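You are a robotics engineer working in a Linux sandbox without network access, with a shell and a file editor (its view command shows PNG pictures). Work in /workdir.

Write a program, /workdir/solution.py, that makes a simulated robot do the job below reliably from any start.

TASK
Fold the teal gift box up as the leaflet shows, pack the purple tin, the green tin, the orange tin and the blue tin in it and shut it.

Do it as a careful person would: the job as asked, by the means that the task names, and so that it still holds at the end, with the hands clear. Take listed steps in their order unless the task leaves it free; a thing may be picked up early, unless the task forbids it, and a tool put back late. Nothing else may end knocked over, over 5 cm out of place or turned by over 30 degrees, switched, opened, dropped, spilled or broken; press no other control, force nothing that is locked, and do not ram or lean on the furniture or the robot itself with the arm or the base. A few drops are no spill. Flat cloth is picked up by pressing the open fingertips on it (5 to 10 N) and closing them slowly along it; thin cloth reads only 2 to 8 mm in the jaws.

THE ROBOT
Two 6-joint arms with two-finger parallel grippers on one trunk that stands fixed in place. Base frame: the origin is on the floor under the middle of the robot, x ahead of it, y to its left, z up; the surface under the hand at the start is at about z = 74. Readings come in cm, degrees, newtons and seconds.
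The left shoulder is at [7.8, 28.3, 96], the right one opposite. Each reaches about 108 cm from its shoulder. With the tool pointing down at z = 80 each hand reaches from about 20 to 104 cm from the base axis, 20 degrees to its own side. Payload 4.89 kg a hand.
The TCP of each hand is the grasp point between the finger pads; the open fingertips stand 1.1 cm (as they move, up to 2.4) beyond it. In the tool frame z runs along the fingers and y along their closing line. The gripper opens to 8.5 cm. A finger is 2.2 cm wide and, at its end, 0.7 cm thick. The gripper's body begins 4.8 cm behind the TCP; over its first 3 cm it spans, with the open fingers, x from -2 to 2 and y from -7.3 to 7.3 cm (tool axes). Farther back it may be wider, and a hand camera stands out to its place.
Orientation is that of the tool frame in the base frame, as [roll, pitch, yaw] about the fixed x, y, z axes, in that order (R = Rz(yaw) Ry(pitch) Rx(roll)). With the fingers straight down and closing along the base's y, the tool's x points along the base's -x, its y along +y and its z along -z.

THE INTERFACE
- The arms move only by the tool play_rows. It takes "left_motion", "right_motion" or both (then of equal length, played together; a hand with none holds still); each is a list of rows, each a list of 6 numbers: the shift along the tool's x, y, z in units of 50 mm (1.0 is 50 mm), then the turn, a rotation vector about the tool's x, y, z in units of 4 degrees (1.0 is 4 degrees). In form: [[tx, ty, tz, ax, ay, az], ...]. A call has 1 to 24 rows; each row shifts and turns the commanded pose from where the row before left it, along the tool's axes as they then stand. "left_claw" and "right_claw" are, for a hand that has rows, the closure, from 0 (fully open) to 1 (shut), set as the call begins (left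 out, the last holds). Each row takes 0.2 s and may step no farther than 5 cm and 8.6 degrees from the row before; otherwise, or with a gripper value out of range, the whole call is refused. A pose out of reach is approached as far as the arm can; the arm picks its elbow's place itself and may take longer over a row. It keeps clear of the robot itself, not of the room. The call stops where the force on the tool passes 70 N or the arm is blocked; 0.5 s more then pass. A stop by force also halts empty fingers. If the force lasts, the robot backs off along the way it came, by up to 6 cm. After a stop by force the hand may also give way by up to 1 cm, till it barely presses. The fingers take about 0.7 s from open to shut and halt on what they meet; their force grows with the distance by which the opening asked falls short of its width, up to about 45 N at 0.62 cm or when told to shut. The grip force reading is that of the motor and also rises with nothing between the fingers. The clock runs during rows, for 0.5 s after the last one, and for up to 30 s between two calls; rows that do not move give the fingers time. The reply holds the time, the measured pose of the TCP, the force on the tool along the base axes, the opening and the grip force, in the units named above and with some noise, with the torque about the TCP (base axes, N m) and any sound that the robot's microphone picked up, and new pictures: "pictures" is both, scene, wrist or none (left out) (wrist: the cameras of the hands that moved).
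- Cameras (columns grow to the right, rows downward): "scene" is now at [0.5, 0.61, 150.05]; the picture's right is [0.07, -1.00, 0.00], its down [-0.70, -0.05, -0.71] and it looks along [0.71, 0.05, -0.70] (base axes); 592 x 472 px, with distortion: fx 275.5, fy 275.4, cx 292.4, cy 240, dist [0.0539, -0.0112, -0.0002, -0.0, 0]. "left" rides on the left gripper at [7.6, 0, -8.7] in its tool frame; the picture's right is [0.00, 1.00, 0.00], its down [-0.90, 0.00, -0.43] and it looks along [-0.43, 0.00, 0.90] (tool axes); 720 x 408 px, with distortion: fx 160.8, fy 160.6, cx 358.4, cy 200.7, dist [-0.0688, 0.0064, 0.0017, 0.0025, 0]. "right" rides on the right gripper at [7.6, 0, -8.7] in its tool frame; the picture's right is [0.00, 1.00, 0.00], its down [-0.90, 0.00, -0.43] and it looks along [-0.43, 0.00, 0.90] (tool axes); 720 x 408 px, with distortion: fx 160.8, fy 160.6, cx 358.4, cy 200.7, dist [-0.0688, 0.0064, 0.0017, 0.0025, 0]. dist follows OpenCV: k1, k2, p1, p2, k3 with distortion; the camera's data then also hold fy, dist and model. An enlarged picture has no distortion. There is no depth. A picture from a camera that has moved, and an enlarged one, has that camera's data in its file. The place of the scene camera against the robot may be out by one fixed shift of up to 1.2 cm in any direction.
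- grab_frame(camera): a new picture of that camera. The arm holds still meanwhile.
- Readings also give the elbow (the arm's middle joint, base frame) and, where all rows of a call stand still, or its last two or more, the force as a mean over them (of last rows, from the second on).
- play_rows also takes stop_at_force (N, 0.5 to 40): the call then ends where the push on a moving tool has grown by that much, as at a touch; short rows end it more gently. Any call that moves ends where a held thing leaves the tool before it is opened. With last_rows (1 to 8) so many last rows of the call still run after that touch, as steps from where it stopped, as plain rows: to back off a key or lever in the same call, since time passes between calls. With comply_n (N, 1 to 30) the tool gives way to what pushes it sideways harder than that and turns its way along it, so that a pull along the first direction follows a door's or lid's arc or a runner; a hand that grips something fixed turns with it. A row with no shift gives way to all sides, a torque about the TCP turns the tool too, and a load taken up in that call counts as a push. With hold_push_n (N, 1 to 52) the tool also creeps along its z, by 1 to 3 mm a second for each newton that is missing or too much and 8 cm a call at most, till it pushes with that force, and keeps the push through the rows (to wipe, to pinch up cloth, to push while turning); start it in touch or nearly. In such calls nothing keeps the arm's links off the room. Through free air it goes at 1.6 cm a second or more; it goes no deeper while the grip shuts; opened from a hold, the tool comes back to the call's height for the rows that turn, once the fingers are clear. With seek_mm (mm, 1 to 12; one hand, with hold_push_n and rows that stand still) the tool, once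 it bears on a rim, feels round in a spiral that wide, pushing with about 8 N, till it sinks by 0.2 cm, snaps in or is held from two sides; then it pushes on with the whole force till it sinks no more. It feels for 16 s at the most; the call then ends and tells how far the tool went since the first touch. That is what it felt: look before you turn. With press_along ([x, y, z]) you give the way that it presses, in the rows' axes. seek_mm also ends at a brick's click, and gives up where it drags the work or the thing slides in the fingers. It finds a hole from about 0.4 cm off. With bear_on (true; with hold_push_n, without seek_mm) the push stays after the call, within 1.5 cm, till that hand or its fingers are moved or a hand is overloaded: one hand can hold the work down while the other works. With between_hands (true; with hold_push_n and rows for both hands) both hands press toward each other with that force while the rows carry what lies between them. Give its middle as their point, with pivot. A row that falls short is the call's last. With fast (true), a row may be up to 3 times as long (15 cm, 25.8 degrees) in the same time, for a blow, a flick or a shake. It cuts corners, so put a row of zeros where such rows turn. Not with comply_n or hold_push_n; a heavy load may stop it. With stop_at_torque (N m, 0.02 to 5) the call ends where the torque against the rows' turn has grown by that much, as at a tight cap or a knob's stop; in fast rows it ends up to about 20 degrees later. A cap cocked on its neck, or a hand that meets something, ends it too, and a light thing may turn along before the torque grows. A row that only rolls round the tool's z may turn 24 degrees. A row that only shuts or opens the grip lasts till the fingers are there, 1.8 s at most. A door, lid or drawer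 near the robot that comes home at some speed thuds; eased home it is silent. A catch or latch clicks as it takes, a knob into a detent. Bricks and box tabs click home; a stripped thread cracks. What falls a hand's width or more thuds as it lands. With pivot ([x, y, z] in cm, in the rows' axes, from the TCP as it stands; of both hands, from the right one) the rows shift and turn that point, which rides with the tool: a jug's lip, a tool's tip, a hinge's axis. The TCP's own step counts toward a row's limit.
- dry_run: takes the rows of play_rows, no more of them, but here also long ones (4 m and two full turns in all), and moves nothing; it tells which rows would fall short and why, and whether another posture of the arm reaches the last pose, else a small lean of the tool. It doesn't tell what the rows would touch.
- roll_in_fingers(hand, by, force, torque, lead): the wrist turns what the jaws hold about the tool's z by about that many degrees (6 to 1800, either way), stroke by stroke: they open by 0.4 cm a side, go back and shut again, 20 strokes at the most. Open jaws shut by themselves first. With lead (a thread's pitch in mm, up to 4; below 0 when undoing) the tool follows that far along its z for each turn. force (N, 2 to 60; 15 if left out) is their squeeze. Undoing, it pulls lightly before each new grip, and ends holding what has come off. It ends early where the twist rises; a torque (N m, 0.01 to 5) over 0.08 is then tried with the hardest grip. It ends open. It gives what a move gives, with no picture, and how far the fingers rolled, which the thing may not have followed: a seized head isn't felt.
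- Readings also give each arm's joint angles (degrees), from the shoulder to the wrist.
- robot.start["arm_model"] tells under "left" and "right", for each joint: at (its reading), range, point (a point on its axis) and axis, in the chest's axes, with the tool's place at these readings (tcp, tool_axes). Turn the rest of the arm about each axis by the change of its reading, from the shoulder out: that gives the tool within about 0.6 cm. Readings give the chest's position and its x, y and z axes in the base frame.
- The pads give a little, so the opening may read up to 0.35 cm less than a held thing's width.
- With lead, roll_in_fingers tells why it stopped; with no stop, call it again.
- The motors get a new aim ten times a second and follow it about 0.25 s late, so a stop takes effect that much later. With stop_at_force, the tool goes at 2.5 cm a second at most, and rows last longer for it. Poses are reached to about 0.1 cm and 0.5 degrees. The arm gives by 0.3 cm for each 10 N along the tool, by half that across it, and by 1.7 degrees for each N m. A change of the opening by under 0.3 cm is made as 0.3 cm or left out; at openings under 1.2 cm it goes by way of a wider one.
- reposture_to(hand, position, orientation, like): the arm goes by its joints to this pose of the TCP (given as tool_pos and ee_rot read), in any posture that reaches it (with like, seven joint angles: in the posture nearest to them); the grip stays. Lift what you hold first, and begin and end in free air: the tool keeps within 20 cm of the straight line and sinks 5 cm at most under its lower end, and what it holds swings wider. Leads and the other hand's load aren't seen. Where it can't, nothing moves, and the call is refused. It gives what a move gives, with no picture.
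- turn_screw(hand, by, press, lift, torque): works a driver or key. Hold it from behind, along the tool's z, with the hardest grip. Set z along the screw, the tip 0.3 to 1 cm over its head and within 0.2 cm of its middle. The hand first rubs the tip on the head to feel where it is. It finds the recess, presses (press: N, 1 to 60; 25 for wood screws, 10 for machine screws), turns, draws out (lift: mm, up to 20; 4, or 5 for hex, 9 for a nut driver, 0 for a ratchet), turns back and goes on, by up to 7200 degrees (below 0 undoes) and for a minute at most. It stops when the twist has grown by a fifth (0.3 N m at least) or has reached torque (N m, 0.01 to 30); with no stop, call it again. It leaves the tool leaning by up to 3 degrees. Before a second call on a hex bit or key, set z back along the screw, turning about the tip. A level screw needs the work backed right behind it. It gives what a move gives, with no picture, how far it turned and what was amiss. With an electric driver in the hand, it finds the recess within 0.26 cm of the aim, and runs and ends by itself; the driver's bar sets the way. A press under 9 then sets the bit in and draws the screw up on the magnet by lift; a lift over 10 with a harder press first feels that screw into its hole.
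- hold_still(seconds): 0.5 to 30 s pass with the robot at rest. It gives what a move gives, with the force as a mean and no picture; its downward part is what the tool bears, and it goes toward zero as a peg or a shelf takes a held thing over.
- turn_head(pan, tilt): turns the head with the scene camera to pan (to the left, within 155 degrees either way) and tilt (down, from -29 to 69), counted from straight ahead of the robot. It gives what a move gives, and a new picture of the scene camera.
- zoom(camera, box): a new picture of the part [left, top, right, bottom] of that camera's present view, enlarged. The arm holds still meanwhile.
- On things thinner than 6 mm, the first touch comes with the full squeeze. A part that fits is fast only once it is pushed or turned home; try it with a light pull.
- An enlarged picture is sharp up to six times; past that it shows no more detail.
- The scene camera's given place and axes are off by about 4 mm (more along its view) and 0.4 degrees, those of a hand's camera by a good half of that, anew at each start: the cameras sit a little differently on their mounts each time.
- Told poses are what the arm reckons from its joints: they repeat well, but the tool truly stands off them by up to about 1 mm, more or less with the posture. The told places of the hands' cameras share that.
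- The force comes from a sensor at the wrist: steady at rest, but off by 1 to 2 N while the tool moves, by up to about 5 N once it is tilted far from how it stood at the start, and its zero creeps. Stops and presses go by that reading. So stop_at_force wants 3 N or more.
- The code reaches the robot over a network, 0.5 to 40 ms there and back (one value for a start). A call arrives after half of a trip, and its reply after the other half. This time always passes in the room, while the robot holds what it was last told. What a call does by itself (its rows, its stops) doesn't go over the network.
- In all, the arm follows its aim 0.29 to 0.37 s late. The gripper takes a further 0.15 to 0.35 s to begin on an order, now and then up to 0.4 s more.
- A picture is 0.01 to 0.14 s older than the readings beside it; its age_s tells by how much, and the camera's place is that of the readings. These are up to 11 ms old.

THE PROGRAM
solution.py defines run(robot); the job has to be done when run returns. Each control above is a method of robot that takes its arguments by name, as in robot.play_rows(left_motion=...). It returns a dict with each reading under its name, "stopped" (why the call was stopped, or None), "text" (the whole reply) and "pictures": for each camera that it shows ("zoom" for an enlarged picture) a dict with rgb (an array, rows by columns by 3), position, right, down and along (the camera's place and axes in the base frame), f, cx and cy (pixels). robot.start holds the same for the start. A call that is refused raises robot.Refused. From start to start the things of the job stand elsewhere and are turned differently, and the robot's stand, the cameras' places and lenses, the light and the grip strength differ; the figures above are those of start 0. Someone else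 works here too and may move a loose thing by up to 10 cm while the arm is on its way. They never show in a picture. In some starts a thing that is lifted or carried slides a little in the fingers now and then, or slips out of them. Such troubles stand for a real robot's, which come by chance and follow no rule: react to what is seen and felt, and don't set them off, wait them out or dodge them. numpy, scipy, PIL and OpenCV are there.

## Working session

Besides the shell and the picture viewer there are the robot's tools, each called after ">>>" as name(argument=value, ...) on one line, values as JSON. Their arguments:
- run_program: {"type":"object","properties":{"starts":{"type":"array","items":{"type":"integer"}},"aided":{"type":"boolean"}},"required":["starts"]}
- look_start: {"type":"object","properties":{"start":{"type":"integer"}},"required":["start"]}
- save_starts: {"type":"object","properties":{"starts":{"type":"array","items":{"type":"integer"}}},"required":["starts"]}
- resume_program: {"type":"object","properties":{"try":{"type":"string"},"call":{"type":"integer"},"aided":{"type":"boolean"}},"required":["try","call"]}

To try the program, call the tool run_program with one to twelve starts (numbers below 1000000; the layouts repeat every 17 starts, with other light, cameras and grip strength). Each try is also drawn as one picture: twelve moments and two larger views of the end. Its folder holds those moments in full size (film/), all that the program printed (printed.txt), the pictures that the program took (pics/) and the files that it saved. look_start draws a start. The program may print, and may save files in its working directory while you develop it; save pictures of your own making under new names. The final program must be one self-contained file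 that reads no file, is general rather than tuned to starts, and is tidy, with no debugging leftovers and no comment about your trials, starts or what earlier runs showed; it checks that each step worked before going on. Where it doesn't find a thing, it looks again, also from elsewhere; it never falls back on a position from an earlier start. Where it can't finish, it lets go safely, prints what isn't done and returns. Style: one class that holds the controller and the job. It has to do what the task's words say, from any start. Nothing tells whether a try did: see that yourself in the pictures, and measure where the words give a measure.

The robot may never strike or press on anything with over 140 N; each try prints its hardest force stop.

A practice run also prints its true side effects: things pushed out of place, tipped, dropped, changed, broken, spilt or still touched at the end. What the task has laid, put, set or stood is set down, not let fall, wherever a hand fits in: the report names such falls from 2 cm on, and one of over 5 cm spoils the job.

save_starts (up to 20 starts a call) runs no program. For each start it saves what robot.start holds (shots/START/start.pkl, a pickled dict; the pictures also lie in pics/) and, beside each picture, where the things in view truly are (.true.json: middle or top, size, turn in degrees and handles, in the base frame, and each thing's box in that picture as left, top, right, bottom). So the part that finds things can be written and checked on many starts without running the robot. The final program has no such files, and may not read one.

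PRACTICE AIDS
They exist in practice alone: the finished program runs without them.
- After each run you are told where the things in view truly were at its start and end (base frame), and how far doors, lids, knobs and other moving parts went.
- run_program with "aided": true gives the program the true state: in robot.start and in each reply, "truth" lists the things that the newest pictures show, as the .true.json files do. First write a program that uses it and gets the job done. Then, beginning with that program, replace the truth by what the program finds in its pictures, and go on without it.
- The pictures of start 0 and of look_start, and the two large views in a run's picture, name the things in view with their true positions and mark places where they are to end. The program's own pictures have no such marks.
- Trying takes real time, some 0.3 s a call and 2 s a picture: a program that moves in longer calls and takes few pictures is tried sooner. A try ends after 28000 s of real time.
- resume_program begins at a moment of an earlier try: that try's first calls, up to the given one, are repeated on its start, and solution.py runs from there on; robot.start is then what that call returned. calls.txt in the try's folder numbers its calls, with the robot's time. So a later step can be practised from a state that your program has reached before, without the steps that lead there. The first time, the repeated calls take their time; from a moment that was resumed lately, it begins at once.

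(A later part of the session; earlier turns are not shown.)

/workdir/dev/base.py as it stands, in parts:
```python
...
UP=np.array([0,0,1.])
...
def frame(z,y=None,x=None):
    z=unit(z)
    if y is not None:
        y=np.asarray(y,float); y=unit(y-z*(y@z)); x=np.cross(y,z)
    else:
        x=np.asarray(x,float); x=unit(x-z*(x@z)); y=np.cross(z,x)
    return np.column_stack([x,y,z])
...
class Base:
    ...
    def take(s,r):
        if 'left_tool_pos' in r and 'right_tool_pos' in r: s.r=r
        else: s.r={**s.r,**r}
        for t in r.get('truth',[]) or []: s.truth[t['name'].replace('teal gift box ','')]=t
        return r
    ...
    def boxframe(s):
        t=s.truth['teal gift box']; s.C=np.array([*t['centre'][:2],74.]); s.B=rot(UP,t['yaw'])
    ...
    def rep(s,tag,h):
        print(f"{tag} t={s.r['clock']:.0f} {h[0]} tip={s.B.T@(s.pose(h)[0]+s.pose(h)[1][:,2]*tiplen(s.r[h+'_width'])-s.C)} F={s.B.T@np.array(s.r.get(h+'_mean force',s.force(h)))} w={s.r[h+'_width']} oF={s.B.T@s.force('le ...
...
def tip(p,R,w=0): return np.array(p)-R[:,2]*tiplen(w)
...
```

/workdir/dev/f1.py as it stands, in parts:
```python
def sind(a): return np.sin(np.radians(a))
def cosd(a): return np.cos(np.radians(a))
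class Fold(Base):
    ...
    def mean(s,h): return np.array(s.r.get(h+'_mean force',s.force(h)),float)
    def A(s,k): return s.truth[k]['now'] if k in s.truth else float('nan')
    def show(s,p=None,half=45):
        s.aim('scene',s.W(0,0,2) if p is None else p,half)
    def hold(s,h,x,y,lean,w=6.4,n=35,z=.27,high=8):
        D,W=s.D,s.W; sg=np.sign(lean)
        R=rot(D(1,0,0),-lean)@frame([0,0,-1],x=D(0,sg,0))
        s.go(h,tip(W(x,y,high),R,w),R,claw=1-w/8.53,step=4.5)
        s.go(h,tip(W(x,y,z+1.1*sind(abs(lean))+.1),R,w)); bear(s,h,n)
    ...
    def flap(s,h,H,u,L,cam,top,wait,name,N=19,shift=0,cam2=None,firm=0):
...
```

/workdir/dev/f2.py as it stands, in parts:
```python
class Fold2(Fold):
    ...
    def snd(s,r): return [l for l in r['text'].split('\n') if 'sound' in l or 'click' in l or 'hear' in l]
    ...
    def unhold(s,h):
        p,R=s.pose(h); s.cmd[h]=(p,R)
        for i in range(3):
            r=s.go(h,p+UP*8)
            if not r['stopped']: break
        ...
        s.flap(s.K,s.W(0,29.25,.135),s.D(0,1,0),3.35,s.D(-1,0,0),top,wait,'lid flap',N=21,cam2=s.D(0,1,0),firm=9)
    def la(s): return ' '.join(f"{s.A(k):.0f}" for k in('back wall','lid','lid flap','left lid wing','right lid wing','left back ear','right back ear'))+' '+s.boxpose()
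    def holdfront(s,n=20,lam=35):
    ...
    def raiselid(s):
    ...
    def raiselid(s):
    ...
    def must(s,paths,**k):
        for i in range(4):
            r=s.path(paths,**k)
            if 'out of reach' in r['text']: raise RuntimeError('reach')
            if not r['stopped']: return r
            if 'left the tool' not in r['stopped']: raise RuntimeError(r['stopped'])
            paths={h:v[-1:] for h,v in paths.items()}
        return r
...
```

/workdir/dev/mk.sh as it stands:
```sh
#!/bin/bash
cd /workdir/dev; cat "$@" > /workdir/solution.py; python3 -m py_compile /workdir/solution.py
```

```bash
cd /workdir/dev
cat >> f2.py <<'EOF'
    def guide(s,lam,sink,x=2,e=1.2):
        D,W=s.D,s.W
        R=frame(D(0,sind(lam),-cosd(lam)),x=D(0,-1,0))
        return tip(W(x,-8.785,4.62-sink)+R[:,0]*(1.1-e),R),R
    def close(s):
        s.boxframe(); D,W=s.D,s.W; h=s.K; u=D(0,1,0); F=s.F
        on=lambda H,*v:s.on(H+D(-2,0,0),*v)
        s.must({F:[s.guide(35,-7)]},claw={F:1}); s.must({F:[s.guide(35,-.5),s.guide(35,.7)]},hold=2); s.rep('guide',F)
        H=W(0,8.65,.135); a0=s.A('back wall')
        s.must({h:[(s.cmd[h][0]+UP*4+u*12,s.cmd[h][1]),on(H,a0-8,27,55)]},claw={h:1})
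        s.must({h:[on(H,a0-16,22,55),on(H,a0-12,13.5,55)]},hold=2); F0=s.mean(h); print(s.la())
        s.must({h:[on(H,*v) for v in[(a0,13,55),(60,13.2,48),(70,13.4,40),(80,13.6,35),(90,13.8,35),(100,14,35)]]},hold=2); print(s.B.T@(s.mean(h)-F0),s.la())
        H=W(0,8.65,4.485)
        def lid(a):
            R=frame(-UP*cosd(35)-u*sind(35),x=u); n=u*sind(a)-UP*cosd(a)
            c=min((R[:,0]*1.1,-R[:,0]*1.1),key=lambda c:c@n)
            return tip(H+D(-2,0,0)+(u*cosd(a)+UP*sind(a))*(10+(a-105)*.015)+n*.135-c,R),R
        s.must({h:[lid(a) for a in(115,125,135,145,152,158)]},hold=2); print(s.B.T@(s.mean(h)-F0),s.la()); s.show(W(0,-3,6),35)
        s.must({F:[s.guide(l,.8) for l in(28,21,14,7,0)]},hold=2); s.rep('guide',F); s.show(W(0,-3,6),35)
        for a in(163,168,173):
            s.must({h:[lid(a)]},hold=2); print(a,s.B.T@(s.mean(h)-F0),s.la())
        s.show(W(0,-3,6),35)
        s.must({F:[s.guide(l,.8) for l in(7,14,21,28)]+[s.guide(35,-7)]})
        for a in(177,180,183,186):
            r=s.must({h:[lid(a)]},hold=2); print(a,s.B.T@(s.mean(h)-F0),s.la(),s.snd(r))
        s.must({h:[lid(178),lid(140)]}); s.show(W(0,-3,6),35); print(s.la())
        for i in range(3):
            s.take(s.robot.hold_still(seconds=10)); s.show(W(0,-3,6),35); print(s.A('lid'),s.la())
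EOF
cat > r.py <<'EOF'
def run(robot):
    b=Fold2(robot); b.boxframe()
    b.flap(b.K,b.W(0,29.25,.135),b.D(0,1,0),3.35,b.D(-1,0,0),100,0,'lid flap',N=21,cam2=b.D(0,1,0))
    b.unhold('right'); b.hold('right',2,0,-35,w=4.5,n=30,high=10); b.raiselid()
    b.unhold('right'); b.close()
EOF
./mk.sh base.py f1.py f2.py r.py; grep -n " 30[3-9]\.\| 31[0-3]" ../runs/038_start3/calls.txt
```

```text
168:168 303.6 s hold_still
169:169 305.9 s play_rows
170:170 307.3 s play_rows
171:171 309.0 s play_rows
172:172 311.0 s play_rows
173:173 312.3 s play_rows
```

```bash
cd /workdir; ls dev; wc -l dev/*.py solution.py
```

```text
base.py
e1.py
e2.py
e3.py
e4.py
f1.py
f2.py
kin.py
m.py
mk.sh
r.py
   99 dev/base.py
   33 dev/e1.py
   39 dev/e2.py
   22 dev/e3.py
   21 dev/e4.py
  111 dev/f1.py
  230 dev/f2.py
   25 dev/kin.py
   12 dev/m.py
    5 dev/r.py
  445 solution.py
 1042 total
```

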